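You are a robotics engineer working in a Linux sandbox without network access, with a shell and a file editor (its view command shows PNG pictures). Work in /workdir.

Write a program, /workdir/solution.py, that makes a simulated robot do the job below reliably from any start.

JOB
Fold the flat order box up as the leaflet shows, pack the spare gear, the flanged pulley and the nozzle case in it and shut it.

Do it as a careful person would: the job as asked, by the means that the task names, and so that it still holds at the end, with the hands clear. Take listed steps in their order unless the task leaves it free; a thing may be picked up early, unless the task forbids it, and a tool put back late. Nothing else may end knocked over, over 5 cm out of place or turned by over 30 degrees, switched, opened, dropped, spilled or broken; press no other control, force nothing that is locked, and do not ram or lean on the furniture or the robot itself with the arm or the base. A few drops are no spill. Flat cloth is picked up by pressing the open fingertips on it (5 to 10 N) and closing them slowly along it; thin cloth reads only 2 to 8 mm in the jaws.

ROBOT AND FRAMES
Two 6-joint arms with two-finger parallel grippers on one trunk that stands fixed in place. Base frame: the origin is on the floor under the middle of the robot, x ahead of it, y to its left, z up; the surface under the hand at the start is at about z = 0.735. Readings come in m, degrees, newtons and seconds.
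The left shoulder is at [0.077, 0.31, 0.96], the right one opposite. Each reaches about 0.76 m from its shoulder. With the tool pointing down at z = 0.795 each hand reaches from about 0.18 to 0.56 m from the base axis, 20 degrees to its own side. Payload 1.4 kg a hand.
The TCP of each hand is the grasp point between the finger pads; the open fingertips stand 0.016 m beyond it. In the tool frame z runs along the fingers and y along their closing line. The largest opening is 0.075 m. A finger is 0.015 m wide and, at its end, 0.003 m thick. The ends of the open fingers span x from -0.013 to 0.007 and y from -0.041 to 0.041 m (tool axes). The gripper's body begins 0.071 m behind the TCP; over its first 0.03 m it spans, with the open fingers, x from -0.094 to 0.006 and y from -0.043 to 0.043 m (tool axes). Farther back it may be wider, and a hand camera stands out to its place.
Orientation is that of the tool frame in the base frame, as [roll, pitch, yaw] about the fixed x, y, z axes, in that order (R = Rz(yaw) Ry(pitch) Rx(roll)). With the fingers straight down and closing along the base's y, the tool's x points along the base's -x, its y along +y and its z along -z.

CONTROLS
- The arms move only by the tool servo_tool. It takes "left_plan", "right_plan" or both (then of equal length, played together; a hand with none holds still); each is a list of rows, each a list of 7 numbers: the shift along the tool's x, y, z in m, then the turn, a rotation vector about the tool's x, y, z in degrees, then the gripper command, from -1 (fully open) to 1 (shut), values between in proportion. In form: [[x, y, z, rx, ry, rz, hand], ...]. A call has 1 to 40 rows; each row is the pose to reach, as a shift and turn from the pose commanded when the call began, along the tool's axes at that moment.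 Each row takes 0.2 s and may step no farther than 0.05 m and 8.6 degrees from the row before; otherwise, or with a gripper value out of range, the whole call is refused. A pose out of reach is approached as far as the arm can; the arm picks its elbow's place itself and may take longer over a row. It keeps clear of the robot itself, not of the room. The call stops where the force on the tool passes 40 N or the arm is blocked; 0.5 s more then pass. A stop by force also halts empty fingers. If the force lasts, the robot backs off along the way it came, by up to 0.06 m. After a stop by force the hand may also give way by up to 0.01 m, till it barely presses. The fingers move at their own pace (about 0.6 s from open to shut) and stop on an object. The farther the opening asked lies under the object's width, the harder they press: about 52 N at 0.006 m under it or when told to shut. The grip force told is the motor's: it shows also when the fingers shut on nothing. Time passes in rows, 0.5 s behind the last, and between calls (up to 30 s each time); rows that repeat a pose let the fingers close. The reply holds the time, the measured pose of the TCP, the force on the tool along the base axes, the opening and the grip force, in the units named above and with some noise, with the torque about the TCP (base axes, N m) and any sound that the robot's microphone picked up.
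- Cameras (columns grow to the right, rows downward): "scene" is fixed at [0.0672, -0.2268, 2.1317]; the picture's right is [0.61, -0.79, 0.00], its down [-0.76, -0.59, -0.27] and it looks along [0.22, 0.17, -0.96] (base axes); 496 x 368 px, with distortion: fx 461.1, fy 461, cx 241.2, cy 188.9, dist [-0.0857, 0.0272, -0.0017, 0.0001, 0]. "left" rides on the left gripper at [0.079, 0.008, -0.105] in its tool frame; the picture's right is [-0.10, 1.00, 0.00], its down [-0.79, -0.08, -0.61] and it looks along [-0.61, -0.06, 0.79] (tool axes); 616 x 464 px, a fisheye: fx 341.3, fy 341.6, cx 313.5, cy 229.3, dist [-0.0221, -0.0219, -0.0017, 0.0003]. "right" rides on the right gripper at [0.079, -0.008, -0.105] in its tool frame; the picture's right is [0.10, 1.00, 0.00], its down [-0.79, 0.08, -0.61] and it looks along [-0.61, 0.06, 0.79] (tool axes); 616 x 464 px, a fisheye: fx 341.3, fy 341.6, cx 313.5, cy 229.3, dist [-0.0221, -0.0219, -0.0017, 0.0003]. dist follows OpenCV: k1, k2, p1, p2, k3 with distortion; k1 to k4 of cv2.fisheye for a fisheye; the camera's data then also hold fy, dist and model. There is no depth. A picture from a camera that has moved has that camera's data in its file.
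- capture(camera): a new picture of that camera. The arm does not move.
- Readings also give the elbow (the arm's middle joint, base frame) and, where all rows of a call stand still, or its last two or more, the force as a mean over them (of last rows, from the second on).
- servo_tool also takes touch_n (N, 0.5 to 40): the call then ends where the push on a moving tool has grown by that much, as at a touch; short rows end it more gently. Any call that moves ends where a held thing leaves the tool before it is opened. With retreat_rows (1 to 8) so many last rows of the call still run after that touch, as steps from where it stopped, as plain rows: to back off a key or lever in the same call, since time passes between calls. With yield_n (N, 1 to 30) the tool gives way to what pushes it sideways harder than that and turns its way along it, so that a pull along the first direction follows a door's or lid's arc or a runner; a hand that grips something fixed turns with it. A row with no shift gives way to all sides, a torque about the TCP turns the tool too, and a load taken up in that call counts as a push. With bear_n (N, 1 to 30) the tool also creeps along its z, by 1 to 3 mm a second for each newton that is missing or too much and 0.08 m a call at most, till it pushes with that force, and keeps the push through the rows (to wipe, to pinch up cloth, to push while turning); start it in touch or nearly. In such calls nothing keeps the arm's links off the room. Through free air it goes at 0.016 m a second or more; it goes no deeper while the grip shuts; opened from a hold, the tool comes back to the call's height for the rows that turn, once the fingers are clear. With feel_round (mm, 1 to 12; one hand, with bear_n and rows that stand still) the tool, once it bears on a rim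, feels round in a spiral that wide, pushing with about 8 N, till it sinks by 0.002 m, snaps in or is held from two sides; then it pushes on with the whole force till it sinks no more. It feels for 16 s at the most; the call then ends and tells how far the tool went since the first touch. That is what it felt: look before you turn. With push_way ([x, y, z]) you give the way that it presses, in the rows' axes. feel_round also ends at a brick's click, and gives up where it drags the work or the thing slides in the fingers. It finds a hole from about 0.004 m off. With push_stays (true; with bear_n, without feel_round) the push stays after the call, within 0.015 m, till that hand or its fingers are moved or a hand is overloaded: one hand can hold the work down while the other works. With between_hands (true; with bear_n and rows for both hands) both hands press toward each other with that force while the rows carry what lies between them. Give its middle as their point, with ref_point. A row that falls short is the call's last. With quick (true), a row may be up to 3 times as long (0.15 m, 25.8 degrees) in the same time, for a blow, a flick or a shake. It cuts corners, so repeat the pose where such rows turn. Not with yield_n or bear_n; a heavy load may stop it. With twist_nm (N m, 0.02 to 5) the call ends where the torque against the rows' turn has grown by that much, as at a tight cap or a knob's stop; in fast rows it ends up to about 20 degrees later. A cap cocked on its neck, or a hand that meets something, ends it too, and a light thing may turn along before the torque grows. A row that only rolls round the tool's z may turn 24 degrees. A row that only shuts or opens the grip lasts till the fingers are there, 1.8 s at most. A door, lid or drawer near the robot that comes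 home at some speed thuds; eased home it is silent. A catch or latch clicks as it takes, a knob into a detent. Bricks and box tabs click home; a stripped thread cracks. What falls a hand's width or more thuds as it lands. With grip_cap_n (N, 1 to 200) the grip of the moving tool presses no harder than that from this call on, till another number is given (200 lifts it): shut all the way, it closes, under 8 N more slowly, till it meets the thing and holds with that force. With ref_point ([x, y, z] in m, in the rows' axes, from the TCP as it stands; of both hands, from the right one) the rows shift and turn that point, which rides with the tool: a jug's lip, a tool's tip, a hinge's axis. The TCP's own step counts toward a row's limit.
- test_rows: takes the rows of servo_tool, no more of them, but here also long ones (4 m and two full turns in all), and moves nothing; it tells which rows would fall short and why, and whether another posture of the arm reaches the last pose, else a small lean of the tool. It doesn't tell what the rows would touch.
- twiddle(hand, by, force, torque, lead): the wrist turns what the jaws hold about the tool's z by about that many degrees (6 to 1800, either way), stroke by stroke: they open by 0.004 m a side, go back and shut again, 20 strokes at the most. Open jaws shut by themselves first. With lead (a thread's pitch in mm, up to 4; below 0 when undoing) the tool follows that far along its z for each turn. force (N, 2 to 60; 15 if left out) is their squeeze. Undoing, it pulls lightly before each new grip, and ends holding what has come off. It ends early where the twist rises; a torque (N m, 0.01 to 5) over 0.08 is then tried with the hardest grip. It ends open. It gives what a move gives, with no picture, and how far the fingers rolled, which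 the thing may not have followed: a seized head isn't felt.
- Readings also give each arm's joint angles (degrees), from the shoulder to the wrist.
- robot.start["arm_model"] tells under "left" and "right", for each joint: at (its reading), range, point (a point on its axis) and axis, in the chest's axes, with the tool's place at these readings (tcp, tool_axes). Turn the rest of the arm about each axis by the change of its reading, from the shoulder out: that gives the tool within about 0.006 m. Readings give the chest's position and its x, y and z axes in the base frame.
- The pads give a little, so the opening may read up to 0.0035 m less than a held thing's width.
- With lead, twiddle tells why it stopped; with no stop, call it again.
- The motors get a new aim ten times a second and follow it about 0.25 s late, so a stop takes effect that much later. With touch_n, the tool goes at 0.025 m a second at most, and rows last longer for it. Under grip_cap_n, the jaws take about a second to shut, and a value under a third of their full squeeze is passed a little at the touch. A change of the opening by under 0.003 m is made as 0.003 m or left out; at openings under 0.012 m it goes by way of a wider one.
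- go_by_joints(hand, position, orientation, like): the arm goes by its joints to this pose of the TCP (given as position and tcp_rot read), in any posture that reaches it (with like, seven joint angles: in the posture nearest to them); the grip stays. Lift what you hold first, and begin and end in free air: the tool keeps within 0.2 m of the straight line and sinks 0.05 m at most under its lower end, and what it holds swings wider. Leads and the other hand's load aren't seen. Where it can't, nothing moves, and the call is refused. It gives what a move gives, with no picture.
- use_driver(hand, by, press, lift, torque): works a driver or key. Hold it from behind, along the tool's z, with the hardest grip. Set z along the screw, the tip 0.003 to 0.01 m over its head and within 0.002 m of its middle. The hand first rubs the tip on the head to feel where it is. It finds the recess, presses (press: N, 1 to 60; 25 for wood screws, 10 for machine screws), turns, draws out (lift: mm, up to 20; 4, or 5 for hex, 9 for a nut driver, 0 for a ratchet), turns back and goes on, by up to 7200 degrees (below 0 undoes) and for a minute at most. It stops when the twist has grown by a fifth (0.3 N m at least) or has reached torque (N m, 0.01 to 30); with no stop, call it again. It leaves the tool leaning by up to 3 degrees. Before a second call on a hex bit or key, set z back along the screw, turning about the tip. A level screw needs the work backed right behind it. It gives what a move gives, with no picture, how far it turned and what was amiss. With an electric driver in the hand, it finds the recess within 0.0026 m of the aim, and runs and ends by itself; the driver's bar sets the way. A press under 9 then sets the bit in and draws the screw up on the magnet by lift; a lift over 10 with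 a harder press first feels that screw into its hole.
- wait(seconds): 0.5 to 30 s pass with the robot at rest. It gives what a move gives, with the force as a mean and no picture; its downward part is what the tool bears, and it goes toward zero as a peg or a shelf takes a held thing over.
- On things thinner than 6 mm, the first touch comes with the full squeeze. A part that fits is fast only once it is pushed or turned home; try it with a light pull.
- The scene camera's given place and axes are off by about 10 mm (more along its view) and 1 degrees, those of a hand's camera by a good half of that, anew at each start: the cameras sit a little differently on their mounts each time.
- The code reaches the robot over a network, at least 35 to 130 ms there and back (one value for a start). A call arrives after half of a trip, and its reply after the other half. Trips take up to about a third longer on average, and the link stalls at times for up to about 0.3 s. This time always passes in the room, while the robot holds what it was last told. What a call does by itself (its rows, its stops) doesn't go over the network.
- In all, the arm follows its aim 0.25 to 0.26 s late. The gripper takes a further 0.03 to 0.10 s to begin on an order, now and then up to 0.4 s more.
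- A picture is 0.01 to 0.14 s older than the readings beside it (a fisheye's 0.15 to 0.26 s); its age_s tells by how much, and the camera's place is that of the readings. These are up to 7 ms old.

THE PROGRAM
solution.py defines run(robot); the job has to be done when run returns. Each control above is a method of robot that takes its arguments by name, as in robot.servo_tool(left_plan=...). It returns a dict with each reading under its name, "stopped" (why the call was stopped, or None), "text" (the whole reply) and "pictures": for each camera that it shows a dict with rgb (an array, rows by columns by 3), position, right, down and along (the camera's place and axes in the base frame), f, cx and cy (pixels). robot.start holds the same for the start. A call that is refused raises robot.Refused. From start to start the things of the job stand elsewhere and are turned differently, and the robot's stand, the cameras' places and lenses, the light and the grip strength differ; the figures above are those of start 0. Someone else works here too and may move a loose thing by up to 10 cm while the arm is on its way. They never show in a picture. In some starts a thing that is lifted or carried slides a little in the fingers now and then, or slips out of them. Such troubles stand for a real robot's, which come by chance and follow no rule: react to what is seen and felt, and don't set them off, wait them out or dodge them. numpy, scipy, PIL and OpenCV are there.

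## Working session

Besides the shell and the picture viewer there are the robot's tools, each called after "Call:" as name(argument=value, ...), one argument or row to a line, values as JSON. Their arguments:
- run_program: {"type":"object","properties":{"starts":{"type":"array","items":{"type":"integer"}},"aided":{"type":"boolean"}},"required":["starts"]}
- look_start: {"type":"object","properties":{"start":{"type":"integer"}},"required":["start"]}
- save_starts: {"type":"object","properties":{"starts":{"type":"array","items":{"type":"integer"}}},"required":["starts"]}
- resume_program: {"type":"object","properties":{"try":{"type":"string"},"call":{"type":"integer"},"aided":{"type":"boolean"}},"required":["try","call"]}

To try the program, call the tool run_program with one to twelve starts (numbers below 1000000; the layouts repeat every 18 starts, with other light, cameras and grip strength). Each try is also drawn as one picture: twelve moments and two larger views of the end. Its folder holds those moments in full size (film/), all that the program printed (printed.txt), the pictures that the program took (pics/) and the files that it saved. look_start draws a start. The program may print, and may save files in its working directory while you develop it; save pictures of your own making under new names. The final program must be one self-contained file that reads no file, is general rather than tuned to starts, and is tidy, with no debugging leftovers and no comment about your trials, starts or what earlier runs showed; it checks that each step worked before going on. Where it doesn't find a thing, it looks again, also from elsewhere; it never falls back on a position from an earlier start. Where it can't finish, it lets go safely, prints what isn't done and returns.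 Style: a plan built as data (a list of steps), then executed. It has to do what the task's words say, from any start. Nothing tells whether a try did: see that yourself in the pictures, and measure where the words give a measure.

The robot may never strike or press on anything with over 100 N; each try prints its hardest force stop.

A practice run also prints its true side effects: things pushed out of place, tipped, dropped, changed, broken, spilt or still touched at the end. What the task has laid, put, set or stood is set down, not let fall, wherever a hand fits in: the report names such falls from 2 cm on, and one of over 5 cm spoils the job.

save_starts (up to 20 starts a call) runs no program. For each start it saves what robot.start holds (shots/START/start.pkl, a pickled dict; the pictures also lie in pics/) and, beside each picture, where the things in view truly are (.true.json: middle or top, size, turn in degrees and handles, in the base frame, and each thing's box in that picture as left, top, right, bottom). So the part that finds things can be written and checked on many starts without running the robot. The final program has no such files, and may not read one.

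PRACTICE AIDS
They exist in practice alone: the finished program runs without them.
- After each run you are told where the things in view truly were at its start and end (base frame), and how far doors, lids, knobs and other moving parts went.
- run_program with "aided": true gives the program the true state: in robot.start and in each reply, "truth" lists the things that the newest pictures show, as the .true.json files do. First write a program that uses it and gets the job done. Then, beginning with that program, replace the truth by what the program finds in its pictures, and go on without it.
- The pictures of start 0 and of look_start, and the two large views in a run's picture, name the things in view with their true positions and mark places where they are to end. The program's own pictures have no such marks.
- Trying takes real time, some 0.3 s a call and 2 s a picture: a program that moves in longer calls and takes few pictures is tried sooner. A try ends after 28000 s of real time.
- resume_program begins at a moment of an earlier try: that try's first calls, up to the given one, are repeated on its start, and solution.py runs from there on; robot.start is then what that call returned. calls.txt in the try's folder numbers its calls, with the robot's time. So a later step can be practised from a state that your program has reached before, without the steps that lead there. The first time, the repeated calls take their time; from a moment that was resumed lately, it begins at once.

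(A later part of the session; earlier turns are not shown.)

```bash
cd /workdir && wc -l src/*.py && cat src/1_geom.py src/2_move.py
```

```text
   375 src/1_geom.py
   220 src/2_move.py
   452 src/3_see.py
   555 src/4_steps.py
   365 src/5_plan.py
   100 src/z_dev.py
  2067 total
"""Fold up a flat mailer box, pack three parts in it and shut it.

The hand cameras keep a model of the box (its place and the angle of every crease) and of the arms' errors up to
date. PLAN lists the steps, each with the place where the box has to lie and the check that tells it is done.
"""
import re
from contextlib import suppress
from dataclasses import dataclass, replace
from itertools import product

import cv2
import numpy as np
from scipy.ndimage import gaussian_filter1d, maximum_filter, maximum_filter1d, minimum_filter1d
from scipy.spatial import ConvexHull
from scipy.spatial.transform import Rotation

TABLE = 0.735
HANDS = ('left', 'right')
X, Y, Z = np.eye(3)
MM = 1e-3


# ---------------------------------------------------------------- geometry

def unit(v):
    return v / np.linalg.norm(v, axis=-1, keepdims=True)


def turn(axis, degrees):
    """Rotation matrix about a unit axis."""
    x, y, z = axis
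    k = np.array([[0, -z, y], [z, 0, -x], [-y, x, 0]])
    a = np.radians(degrees)
    return np.eye(3) + np.sin(a) * k + (1 - np.cos(a)) * k @ k


def from_vector(w):
    size = np.linalg.norm(w)
    return turn(w / size, size) if size > 1e-12 else np.eye(3)


def to_vector(rot):
    w = np.array([rot[2, 1] - rot[1, 2], rot[0, 2] - rot[2, 0], rot[1, 0] - rot[0, 1]]) / 2
    sine, cosine = np.linalg.norm(w), (np.trace(rot) - 1) / 2
    if cosine < -0.99:
        return Rotation.from_matrix(rot).as_rotvec(degrees=True)
    return w * np.degrees(np.arctan2(sine, cosine)) / max(sine, 1e-12)


def heading(v):
    return np.degrees(np.arctan2(v[1], v[0]))


def wrap(degrees):
    return (degrees + 180) % 360 - 180


def polar(degrees):
    return np.array([np.cos(np.radians(degrees)), np.sin(np.radians(degrees))])


def between(first, last, count):
    return [np.add(first, np.subtract(last, first) * (part + 1) / count) for part in range(count)]


def frame(closing, pointing):
    """Tool axes from the fingers' closing line and the way they point."""
    return np.array([np.cross(closing, pointing), closing, pointing]).T


def attitude(bearing, tilt=0, roll=0):
    """Tool axes: fingers down, then rolled, then tilted so that they point toward the bearing."""
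    return turn(Z, bearing) @ turn(Y, -tilt) @ np.diag([-1.0, 1, -1]) @ turn(Z, roll)


# ---------------------------------------------------------------- the arms

JOINTS = [0, 1, 3, 4, 5, 6]
TIP = np.array([0, 0, 0.016])
WRIST, WRIST_LINK = np.array([-0.044, 0, -0.182]), 0.074
BULK = np.array([[79, 0, -125, 26], [-44, 0, -182, 36], [-84, 35, -100, 12], [-84, -35, -100, 12],
                 [0, 35, -100, 12], [0, -35, -100, 12]]) * MM
HAND = np.array([(x, y, -100, 24) for x in (-74, -42, -10) for y in (-26, 0, 26)]
                + [(-44, 0, z, 36) for z in (-110, -146, -182)] + [(78, 0, -128, 26), (40, 0, -130, 20)]
                + [(-1, 0, -5, 12), (-8, 0, -25, 19), (-12, 0, -55, 28), (-36, 0, -62, 28)]) * MM
TRUNK_FRONT, TRUNK_TOP = 0.17, 0.9
OPEN = 0.075
STIFFNESS = np.radians([80, 80, 80, 10, 10, 10])
FRICTION = np.array([0.15, 0.55, 0.3, 0.33, 0.3, 0.25])

# What the readings leave out, per arm: mean and spread of each group of errors.
ERRORS = {
    'zero': ([0] * 6, [0.8, 1, 1.2, 2.5, 2.5, 2.5]),
    'play': ([0] * 6, [0.08, 0.1, 0.12, 0.25, 0.25, 0.3]),
    'sag': ([0, 0.1, 0.04, 0.4, 0.3, 0], [1e-4, 0.04, 0.08, 0.4, 0.6, 1e-4]),
    'base shift': ([0] * 3, [7, 5, 3]),
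    'base turn': ([0.2, -1, 0], [0.4, 0.6, 0.3]),
    'lens shift': ([0] * 3, [4, 4, 4]),
    'lens turn': ([0] * 3, [0.6, 0.6, 0.6]),
}
ERROR_MEAN, ERROR_SPREAD = (np.concatenate(part) for part in zip(*ERRORS.values()))
ZERO, PLAY, SAG, BASE_SHIFT, BASE_TURN, LENS_SHIFT, LENS_TURN = (
    slice(end - len(mean), end) for (mean, _), end in
    zip(ERRORS.values(), np.cumsum([len(mean) for mean, _ in ERRORS.values()])))


def read_pose(reply, hand):
    rot = Rotation.from_euler('xyz', reply[hand + '_tcp_rot'], degrees=True).as_matrix()
    return np.array(reply[hand + '_position']), rot


def lens_pose(picture):
    axes = np.array([picture['right'], picture['down'], picture['along']]).T
    return np.array(picture['position']), Rotation.from_matrix(axes).as_matrix()


class Arm:
    """Kinematics of one arm, as read and as corrected by the estimated errors."""

    def __init__(self, start, hand):
        model = start['arm_model'][hand]
        origin, axes = np.array(start['chest position']), np.array(start['chest axes']).T
        self.home = np.array(model['at'])[JOINTS]
        self.low, self.high = np.array(model['range'])[JOINTS].T
        self.points = np.array(model['point'])[JOINTS] @ axes.T + origin
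        self.axes = unit(np.array(model['axis'])[JOINTS] @ axes.T)
        self.tcp = axes @ model['tcp'] + origin
        self.rot = Rotation.from_matrix(axes @ np.array(model['tool_axes']).T).as_matrix()
        place, rot = lens_pose(start['pictures'][hand])
        self.mount = self.rot.T @ (place - self.tcp), self.rot.T @ rot
        self.errors = ERROR_MEAN.copy()
        self.offsets = np.r_[(self.home - self.plane_angles(self.tcp + self.rot @ TIP, self.rot, np.zeros(6)))[:5], 0]

    def chain(self, q):
        """TCP, tool axes, and a point on each joint's axis with its direction."""
        rot, shift, points, axes = np.eye(3), np.zeros(3), [], []
        for point, axis, angle in zip(self.points, self.axes, q - self.home):
            points.append(rot @ point + shift)
            axes.append(rot @ axis)
            rot = rot @ turn(axis, angle)
            shift = points[-1] - rot @ point
        return rot @ self.tcp + shift, rot @ self.rot, np.array(points), np.array(axes)

    def torque(self, q, force=None):
        """Torque on the joints from the arm's weight, or from a force and a moment at the fingertips."""
        tcp, rot, points, axes = self.chain(q)
        if force is not None:
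            return np.hstack([np.cross(axes, tcp + rot @ TIP - points), axes]) @ force
        centres = np.array([points[0], points[1:3].mean(0), points[2:4].mean(0), points[4], points[5],
                            tcp + rot @ [-0.035, 0, -0.1]])
        weights = -9.81 * np.array([0, 1.47, 0.98, 0.47, 0.4, 0.6])
        levers = np.array([weights[j:] @ (centres[j:] - points[j]) for j in range(6)])
        return (axes * np.cross(levers, Z)).sum(1)

    def load(self, q, force):
        """Torque on the joints from the arm's weight while the fingertips exert a force."""
        return self.torque(q) - self.torque(q, force)

    def true_pose(self, q, errors=None, load=None):
        """Where the point between the fingertips really is, and the tool's axes."""
        e = self.errors if errors is None else errors
        load = self.torque(q) if load is None else load
        tcp, rot = self.chain(q + e[ZERO] + e[PLAY] + e[SAG] * load)[:2]
        lean, foot = from_vector(e[BASE_TURN]), self.points[0]
        return lean @ (tcp + rot @ TIP - foot) + foot + e[BASE_SHIFT] * MM, lean @ rot

    def true_mount(self, errors=None):
        """The camera's place and axes in the tool frame, from the point between the fingertips."""
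        e = self.errors if errors is None else errors
        return self.mount[0] - TIP + e[LENS_SHIFT] * MM, self.mount[1] @ from_vector(e[LENS_TURN])

    def solve(self, place, rot, q):
        """Joint angles for a TCP pose as read, and how far they miss it."""
        for _ in range(40):
            tcp, now, points, axes = self.chain(q)
            miss = np.r_[place - tcp, 0.2 * np.radians(to_vector(rot @ now.T))]
            if np.linalg.norm(miss) < 1e-5:
                break
            jac = np.hstack([np.cross(axes, tcp - points), 0.2 * axes])
            step = np.degrees(np.linalg.solve(jac @ jac.T + 1e-5 * np.eye(6), jac @ miss))
            q = np.clip(q + step * min(1, 20 / np.abs(step).max()), self.low - 8, self.high + 8)
        return q, np.linalg.norm(miss)

    def posture(self, tip, rot):
        """Joint angles, in closed form and with the elbow up, for a fingertip pose; None if it is out of reach."""
        return self.plane_angles(tip, rot, self.offsets)

    def plane_angles(self, tip, rot, offsets):
        foot, shoulder, elbow, wrist = self.points[:4]
        centre = tip + rot @ WRIST
        bearing = heading(centre - foot)
        ahead, aside, up = turn(Z, -bearing) @ rot[:, 2]
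        pitch = np.arctan2(ahead, -up)
        out = np.hypot(*(centre - foot)[:2]) - np.hypot(*(shoulder - foot)[:2]) - WRIST_LINK * np.sin(pitch)
        high = centre[2] - shoulder[2] + WRIST_LINK * np.cos(pitch)
        upper, fore, span = np.linalg.norm(elbow - shoulder), np.linalg.norm(wrist - elbow), np.hypot(out, high)
        if not 0.08 < span < upper + fore - 0.003:
            return None
        rise = np.arctan2(high, out) + np.arccos((upper ** 2 + span ** 2 - fore ** 2) / (2 * upper * span))
        bend = np.arccos((span ** 2 - upper ** 2 - fore ** 2) / (2 * upper * fore))
        side = np.sign(self.axes[0, 2])
        q = np.r_[side * bearing, np.degrees([-rise, bend, rise - bend - pitch, -side * np.arcsin(aside)]), 0] + offsets
        rest = self.chain(q)[1].T @ rot
        q[5] += heading(rest[:, 0]) * np.sign(self.axes[5] @ self.rot[:, 2])
        return q

    def ease(self, tip, rot, others=None):
        """What a pose leaves to the nearest joint limit in degrees, or to the trunk, the table or other balls in mm."""
        q = self.posture(tip, rot)
        if q is None:
            return -99
        centres = np.vstack([tip + BULK[:, :3] @ rot.T, self.chain(q)[2][3]])
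        ahead, _, above = centres.T - np.r_[BULK[:, 3], 0.04]
        room = min(np.maximum(ahead - TRUNK_FRONT, above - TRUNK_TOP).min(), 3 * (above.min() - TABLE) + 0.015)
        if others is not None:
            own = self.hull(q)[:, None]
            room = min(room, (np.linalg.norm((own - others)[..., :3], axis=2) - (own + others)[..., 3]).min() - 0.012)
        return min((q - self.low).min(), (self.high - q).min(), q[2] - 25, room / MM)

    def hull(self, q):
        """Balls (centre, radius) that cover the arm and its hand."""
        tcp, rot, points, _ = self.chain(q)
        tip = tcp + rot @ TIP
        line = [points[1], points[2], points[3], tip + rot @ WRIST]
        balls = [np.r_[a + (b - a) * part, 0.04] for a, b in zip(line, line[1:]) for part in np.arange(6) / 6]
        balls.append(np.r_[line[3] + 1.4 * (points[4] - line[3]), 0.036])
        return np.vstack([balls, np.c_[tip + HAND[:, :3] @ rot.T, HAND[:, 3]]])

    def true_hull(self, q):
        return self.hull(q + self.errors[ZERO]) + np.r_[self.errors[BASE_SHIFT] * MM, 0]

    def solve_true(self, tip, rot, q, force=np.zeros(6)):
        """Joint readings at which the fingertips really have this pose, and how far they miss it."""
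        e = self.errors
        lean, foot = from_vector(e[BASE_TURN]), self.points[0]
        rot = lean.T @ rot
        place = lean.T @ (tip - foot - e[BASE_SHIFT] * MM) + foot - rot @ TIP
        real, miss = self.solve(place, rot, q + e[ZERO])
        return real - e[ZERO] - e[PLAY] - e[SAG] * self.load(real, force), miss


# ---------------------------------------------------------------- the box

CARD = 3.0


def mirrored(half):
    return half + [(-x, y) for x, y in reversed(half)]


def box_panels():
    """name: (parent, a point on the crease, the way the flat panel extends from it, outline), in mm.

    The box's frame lies under the middle of its floor, x toward its right side and y toward its lid.
    """
    panels = {
        'floor': (None, (0, 0), (0, 1), mirrored([(91.5, -76.5), (91.5, 76.5)])),
        'front': ('floor', (0, -76.5), (0, -1), mirrored([(93, -124.5), (93, -76.5)])),
        'top': ('front', (0, -124.5), (0, -1), mirrored([(89.5, -131.5), (89.5, -124.5)])),
        'inner': ('top', (0, -131.5), (0, -1), mirrored([(33, -177.7), (34, -181.5), (68, -181.5), (69, -177.7),
                                                         (86.5, -177.7), (89.5, -131.5)])),
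        'back': ('floor', (0, 76.5), (0, 1), mirrored([(91.4, 76.5), (91.4, 124.5)])),
        'lid': ('back', (0, 124.5), (0, 1), mirrored([(87, 124.5), (87, 266.3)])),
        'flap': ('lid', (0, 266.3), (0, 1), mirrored([(81, 266.3), (70, 305.5)])),
    }
    for side, s in (('right', 1), ('left', -1)):
        for name, (parent, (px, py), (dx, dy), outline) in {
            'side': ('floor', (91.5, 0), (1, 0), [(91.5, -73), (139.4, -73), (139.4, 73.4), (91.5, 73.4)]),
            'front ear': (side + ' side', (117, -73), (0, -1),
                          [(95.3, -132.4), (128, -132.4), (138.2, -113), (138.2, -73), (95.3, -73)]),
            'back ear': (side + ' side', (116, 73.4), (0, 1),
                         [(94.1, 73.4), (137.3, 73.4), (137.3, 110), (126.5, 129.5), (94.1, 129.5)]),
            'wing': ('lid', (87, 195), (1, 0), [(87, 132), (97, 135), (107, 144), (117, 159), (125.6, 175),
                                                (125.6, 244), (87, 258.5)]),
        }.items():
            panels[side + ' ' + name] = (parent, (s * px, py), (s * dx, dy), [(s * x, y) for x, y in outline][::s])
    return panels


PANELS = box_panels()
CREASES = list(PANELS)[1:]


class Box:
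    """The box's place on the table and the angles of its creases."""

    def __init__(self, state):
        self.state = np.array(state, float)
        self.origin = np.array([state[0] * MM, state[1] * MM, TABLE])
        self.yaw = state[2]
        self.rot = turn(Z, self.yaw)
        self.angle = dict(zip(CREASES, state[3:]))
        self.frames = {'floor': (self.rot, self.origin)}
        for name in CREASES:
            parent, (px, py), (dx, dy), _ = PANELS[name]
            rot, shift = self.frames[parent]
            pivot = np.array([px, py, CARD / 2]) * MM
            folded = rot @ turn((dy, -dx, 0), self.angle[name])
            self.frames[name] = folded, shift + (rot - folded) @ pivot

    def at(self, points, panel='floor'):
        """Base-frame place of points given in mm on the flat blank, riding with a panel."""
        rot, shift = self.frames[panel]
        return np.asarray(points) * MM @ rot.T + shift

    def way(self, direction, panel='floor'):
        return self.frames[panel][0] @ direction

    def local(self, points, panel='floor'):
        rot, shift = self.frames[panel]
        return (points - shift) @ rot / MM

    def bent(self, angles):
        return Box(np.r_[self.state[:3], [angles.get(name, self.angle[name]) for name in CREASES]])

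    def offset(self, place):
        """The way from here to a place (x and y in mm, and a yaw if it matters), as a shift and a turn."""
        return np.r_[np.subtract(place[:2], self.state[:2]), wrap(place[2] - self.yaw) if len(place) > 2 else 0]

    def toward(self, place, part=1):
        return Box(np.r_[self.state[:3] + part * self.offset(place), self.state[3:]])

    def hinge(self, panel, along=0):
        """A point on a panel's crease, the way the panel would extend if flat, its parent's normal, the axis."""
        parent, (px, py), (dx, dy), _ = PANELS[panel]
        axis = np.array([dy, -dx, 0])
        return (self.at([px, py, CARD / 2] + along * axis, parent),
                *(self.way(direction, parent) for direction in ([dx, dy, 0], Z, axis)))

    def twists(self):
        """How points shift and turn with each value of the state."""
        lines = [(self.origin, Z)] + [self.hinge(name)[::3] for name in CREASES]
        points, axes = (np.array(part) for part in zip(*lines))
        return np.r_[np.eye(6)[:2] * MM, np.radians(np.c_[np.cross(points, axes), axes])]

    def middle(self, panel):
        return self.at([*np.mean(PANELS[panel][3], 0), CARD / 2], panel)

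    def corners(self):
        return np.vstack([self.at(np.c_[outline, np.zeros(len(outline))], name)
                          for name, (*_, outline) in PANELS.items()])

    def top(self):
        return self.corners()[:, 2].max()


# ---------------------------------------------------------------- cameras

def project(picture, points):
    """Pixels of points given in the camera's own axes."""
    k = picture['dist']
    if picture['model'] == 'fisheye':
        radius = np.hypot(points[..., 0], points[..., 1]) + 1e-12
        angle = np.minimum(np.arctan2(radius, points[..., 2]), 1.4)
        a2 = angle * angle
        scale = angle * (1 + a2 * (k[0] + a2 * (k[1] + a2 * (k[2] + a2 * k[3])))) / radius
        x, y = points[..., 0] * scale, points[..., 1] * scale
    else:
        a, b = points[..., 0] / points[..., 2], points[..., 1] / points[..., 2]
        r2 = a * a + b * b
        gain = 1 + r2 * (k[0] + r2 * (k[1] + r2 * k[4]))
        x = a * gain + 2 * k[2] * a * b + k[3] * (r2 + 2 * a * a)
        y = b * gain + k[2] * (r2 + 2 * b * b) + 2 * k[3] * a * b
    return np.stack([picture['f'] * x + picture['cx'], picture['fy'] * y + picture['cy']], -1)


def sight_lines(picture, pixels):
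    """Directions, in a hand camera's own axes, of its pixels."""
    k = picture['dist']
    x, y = (pixels[..., 0] - picture['cx']) / picture['f'], (pixels[..., 1] - picture['cy']) / picture['fy']
    angle = bent = np.hypot(x, y) + 1e-12
    for _ in range(8):
        a2 = angle * angle
        angle = bent / (1 + a2 * (k[0] + a2 * (k[1] + a2 * (k[2] + a2 * k[3]))))
    return np.stack([x / bent * np.sin(angle), y / bent * np.sin(angle), np.cos(angle)], -1)


# ---------------------------------------------------------------- moving

MOST_LEAD = 0.105, 15.5


class Trouble(Exception):
    """A step could not be done."""


@dataclass
class Way:
    """A pose to pass through. What is left out stays as it was.

    tip is the point between the fingertips, force what they are to exert, pace the longest step of a row.
    """
    tip: object = None
    rot: object = None
    width: float = None
    force: object = None
    moment: object = (0, 0, 0)
    pace: float = 0.02
    spin: float = 6.0
    rows: int = 1

    def but(self, **changes):
        return replace(self, **changes)

    def back(self, distance):
        return self.but(tip=self.tip - self.rot[:, 2] * distance)

    def up(self, height):
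        return self.but(tip=self.tip + Z * height)


class Hand:
    """One arm with its aim, the command that brings it there, and its last readings."""

    def __init__(self, start, name):
        self.name, self.arm = name, Arm(start, name)
        self.q = self.arm.home
        self.sense(start)
        self.width = OPEN
        self.rest(start)

    def sense(self, reply):
        self.q = self.arm.solve(*read_pose(reply, self.name), np.array(reply[self.name + '_joint angles'])[JOINTS])[0]
        self.gap = reply[self.name + '_gripper_width']

    def rest(self, reply):
        """Take the measured pose as the commanded one."""
        self.command, self.sent = read_pose(reply, self.name), self.q
        self.aim, self.drift, self.trim, self.force = self.q, np.zeros(6), np.zeros(6), np.zeros(6)
        self.tip, self.rot = self.arm.true_pose(self.q)

    def learn(self, errors):
        """Take over a better estimate of the arm's errors; the joints' aim stays."""
        self.arm.errors = errors
        self.tip, self.rot = self.arm.true_pose(self.aim, load=self.arm.load(self.aim, self.force))

    def pose(self):
        return self.arm.true_pose(self.q, load=self.arm.load(self.q, self.force))

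    def way(self):
        return Way(self.tip, self.rot)

    def push(self):
        """The force that the fingertips exert, as the joints' lag tells it."""
        jac = np.array([self.arm.torque(self.q, axis) for axis in np.eye(6)[:3]]).T
        weight = 1 / (FRICTION * STIFFNESS)
        extra = (self.sent - self.q) * STIFFNESS - self.arm.torque(self.q, self.force)
        return self.force[:3] + np.linalg.lstsq(jac * weight[:, None], extra * weight, rcond=None)[0]

    def lead(self, q, force):
        """How far the command has to lie beyond the hand for it to exert a force, in m and in degrees."""
        here, ahead = self.arm.chain(q), self.arm.chain(q + self.arm.torque(q, force) / STIFFNESS)
        return np.linalg.norm([ahead[0] - here[0], to_vector(ahead[1] @ here[1].T)], axis=1)

    def trace(self, ways):
        """Rows of (joint aim, opening, force) along straight lines through the ways."""
        rows, q = [], self.aim
        for way in ways:
            start = self.tip, self.rot, self.width, self.force
            given = way.tip, way.rot, way.width, None if way.force is None else np.r_[way.force, way.moment]
            tip, rot, width, force = (old if new is None else np.array(new, float) for old, new in zip(start, given))
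            spin = to_vector(rot @ start[1].T)
            count = int(np.ceil(max(way.rows, np.linalg.norm(tip - start[0]) / way.pace,
                                    np.linalg.norm(spin) / way.spin, np.linalg.norm(force - start[3]) / 3)))
            for part in np.arange(1, count + 1) / count:
                point, effort = start[0] + (tip - start[0]) * part, start[3] + (force - start[3]) * part
                effort = effort / max(1, *self.lead(q, effort) / MOST_LEAD)
                q, miss = self.arm.solve_true(point, from_vector(spin * part) @ start[1], q, effort)
                if miss > 0.002 or np.any(q < self.arm.low) or np.any(q > self.arm.high):
                    raise Trouble('the %s hand cannot reach %s' % (self.name, point.round(3).tolist()))
                rows.append((q, start[2] + (width - start[2]) * part, effort))
            self.tip, self.rot, self.width, self.force = tip, rot, width, force
        return rows

    def sweep(self, tip, rot, width):
        """Rows that take the joints evenly to a pose, for long ways through free air."""
        goal = self.arm.posture(tip, rot)
        if goal is None:
            raise Trouble('the %s hand cannot reach %s' % (self.name, tip.round(3).tolist()))
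        goal = np.clip(self.arm.solve_true(tip, rot, goal)[0], self.arm.low, self.arm.high)
        count = int(np.ceil(max(1, np.abs((goal - self.aim) / [4, 4, 6, 7, 7, 7]).max())))
        rows = [(self.aim + (goal - self.aim) * part, width, np.zeros(6)) for part in np.arange(1, count + 1) / count]
        self.tip, self.rot, self.width, self.force = tip, rot, width, np.zeros(6)
        return rows

    def above(self, way, height):
        """The pose raised to a height, or as far toward it as the arm reaches."""
        rise = max(0, height - way.tip[2])
        while rise > 0.01 and self.arm.ease(way.tip + Z * rise, way.rot) < 4:
            rise -= 0.01
        return way.up(rise)

    def route(self, way, height):
        """Rows that rise to a height, cross over and come down to a pose."""
        rows = self.trace([self.above(self.way(), height).but(force=[0, 0, 0], pace=0.03)])
        start, self.aim = self.aim, rows[-1][0]
        try:
            rows += self.sweep(self.above(way, height).tip, way.rot, self.width if way.width is None else way.width)
            self.aim = rows[-1][0]
            return rows + self.trace([Way(way.tip)])
        finally:
            self.aim = start

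    def commands(self, rows):
        """Joint commands for rows, leading the aim by what friction and the wanted force take."""
        out = []
        for q, width, force in rows:
            step = q - self.aim
            self.drift = np.clip(self.drift + step / 0.15, -1, 1)
            self.trim = self.trim * np.exp(-np.abs(step).max() / 15)
            self.aim = q
            out.append((q + self.drift * FRICTION + self.trim + self.arm.torque(q, force) / STIFFNESS, width))
        return out

    def correct(self):
        """Lead the joints that have come to rest beside their aim a little farther."""
        miss = self.aim - self.q
        way = np.where(np.abs(miss) > [0.08, 0.1, 0.1, 0.15, 0.15, 0.3], np.sign(miss), 0)
        onward = way * self.drift > 0
        self.trim = self.trim + np.where(onward, 0.8, 0.2) * miss * np.abs(way)
        self.drift = np.where(onward | (way == 0), self.drift, 0.5 * way)


class Rig:
    """Both arms."""

    def __init__(self, robot):
        self.robot = robot
        self.hands = {name: Hand(robot.start, name) for name in HANDS}
        self.left, self.right = self.hands['left'], self.hands['right']
        self.reply, self.slipped, self.clicks = robot.start, False, 0

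    def take(self, reply):
        self.reply = reply
        self.clicks += reply['text'].count('click')
        for hand in self.hands.values():
            hand.sense(reply)

    def send(self, plans, **options):
        """Play joint commands, {hand: [(joints, opening)]}, in as few calls as the limits allow."""
        length = max(map(len, plans.values()))
        plans = {hand: [(hand.sent, plan[0][1])] + plan + plan[-1:] * (length - len(plan))
                 for hand, plan in plans.items()}
        rows = {hand: [] for hand in plans}
        for k in range(length):
            parts = 1
            for hand, plan in plans.items():
                a, b = hand.arm.chain(plan[k][0]), hand.arm.chain(plan[k + 1][0])
                parts = max(parts, np.linalg.norm(a[0] - b[0]) / 0.045, np.linalg.norm(to_vector(a[1].T @ b[1])) / 8)
            parts = int(np.ceil(parts))
            for hand, plan in plans.items():
                rows[hand] += [(plan[k][0] + (plan[k + 1][0] - plan[k][0]) * part / parts, plan[k + 1][1])
                               for part in range(1, parts + 1)]
        for first in range(0, max(map(len, rows.values())), 40):
            call = {}
            for hand in rows:
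                place, axes = hand.command
                call[hand.name + '_plan'] = plan = []
                for hand.sent, width in rows[hand][first:first + 40]:
                    hand.command = tcp, rot = hand.arm.chain(hand.sent)[:2]
                    grip = np.clip(1 - 2 * width / OPEN, -1, 1)
                    plan.append(np.r_[axes.T @ (tcp - place), to_vector(axes.T @ rot), grip].tolist())
            self.take(self.robot.servo_tool(**call, **options))
            why = self.reply['stopped']
            if why and 'left the tool' in why:
                self.slipped = True
                done = first + int(re.search(r'row (\d+)', why).group(1)) - 1
                left_over = {hand: rows[hand][done:] if hand in rows else [(hand.sent, hand.width)]
                             for hand in self.hands.values()}
                for hand in left_over:
                    hand.command, hand.sent = read_pose(self.reply, hand.name), hand.q
                return self.send(left_over, **options)
            if why or 'short' in self.reply['text']:
                for hand in self.hands.values() if why else rows:
                    hand.rest(self.reply)
                raise Trouble('a move was stopped: %s' % (why or 'it fell short'))

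    def move(self, hand, *ways, settle=0, **options):
        self.send({hand: hand.commands(hand.trace(ways))}, **options)
        self.settle(hand, settle)

    def travel(self, hand, way, height, settle=0):
        self.send({hand: hand.commands(hand.route(way, height))})
        self.settle(hand, settle)

    def both(self, left, right, **options):
        self.send({hand: hand.commands(hand.trace(ways)) for hand, ways in ((self.left, left), (self.right, right))},
                  **options)

    def settle(self, hand, times, within=0.001):
        for _ in range(times):
            if np.linalg.norm(hand.pose()[0] - hand.tip) < within:
                break
            hand.correct()
            self.send({hand: hand.commands([(hand.aim, hand.width, hand.force)])})
```

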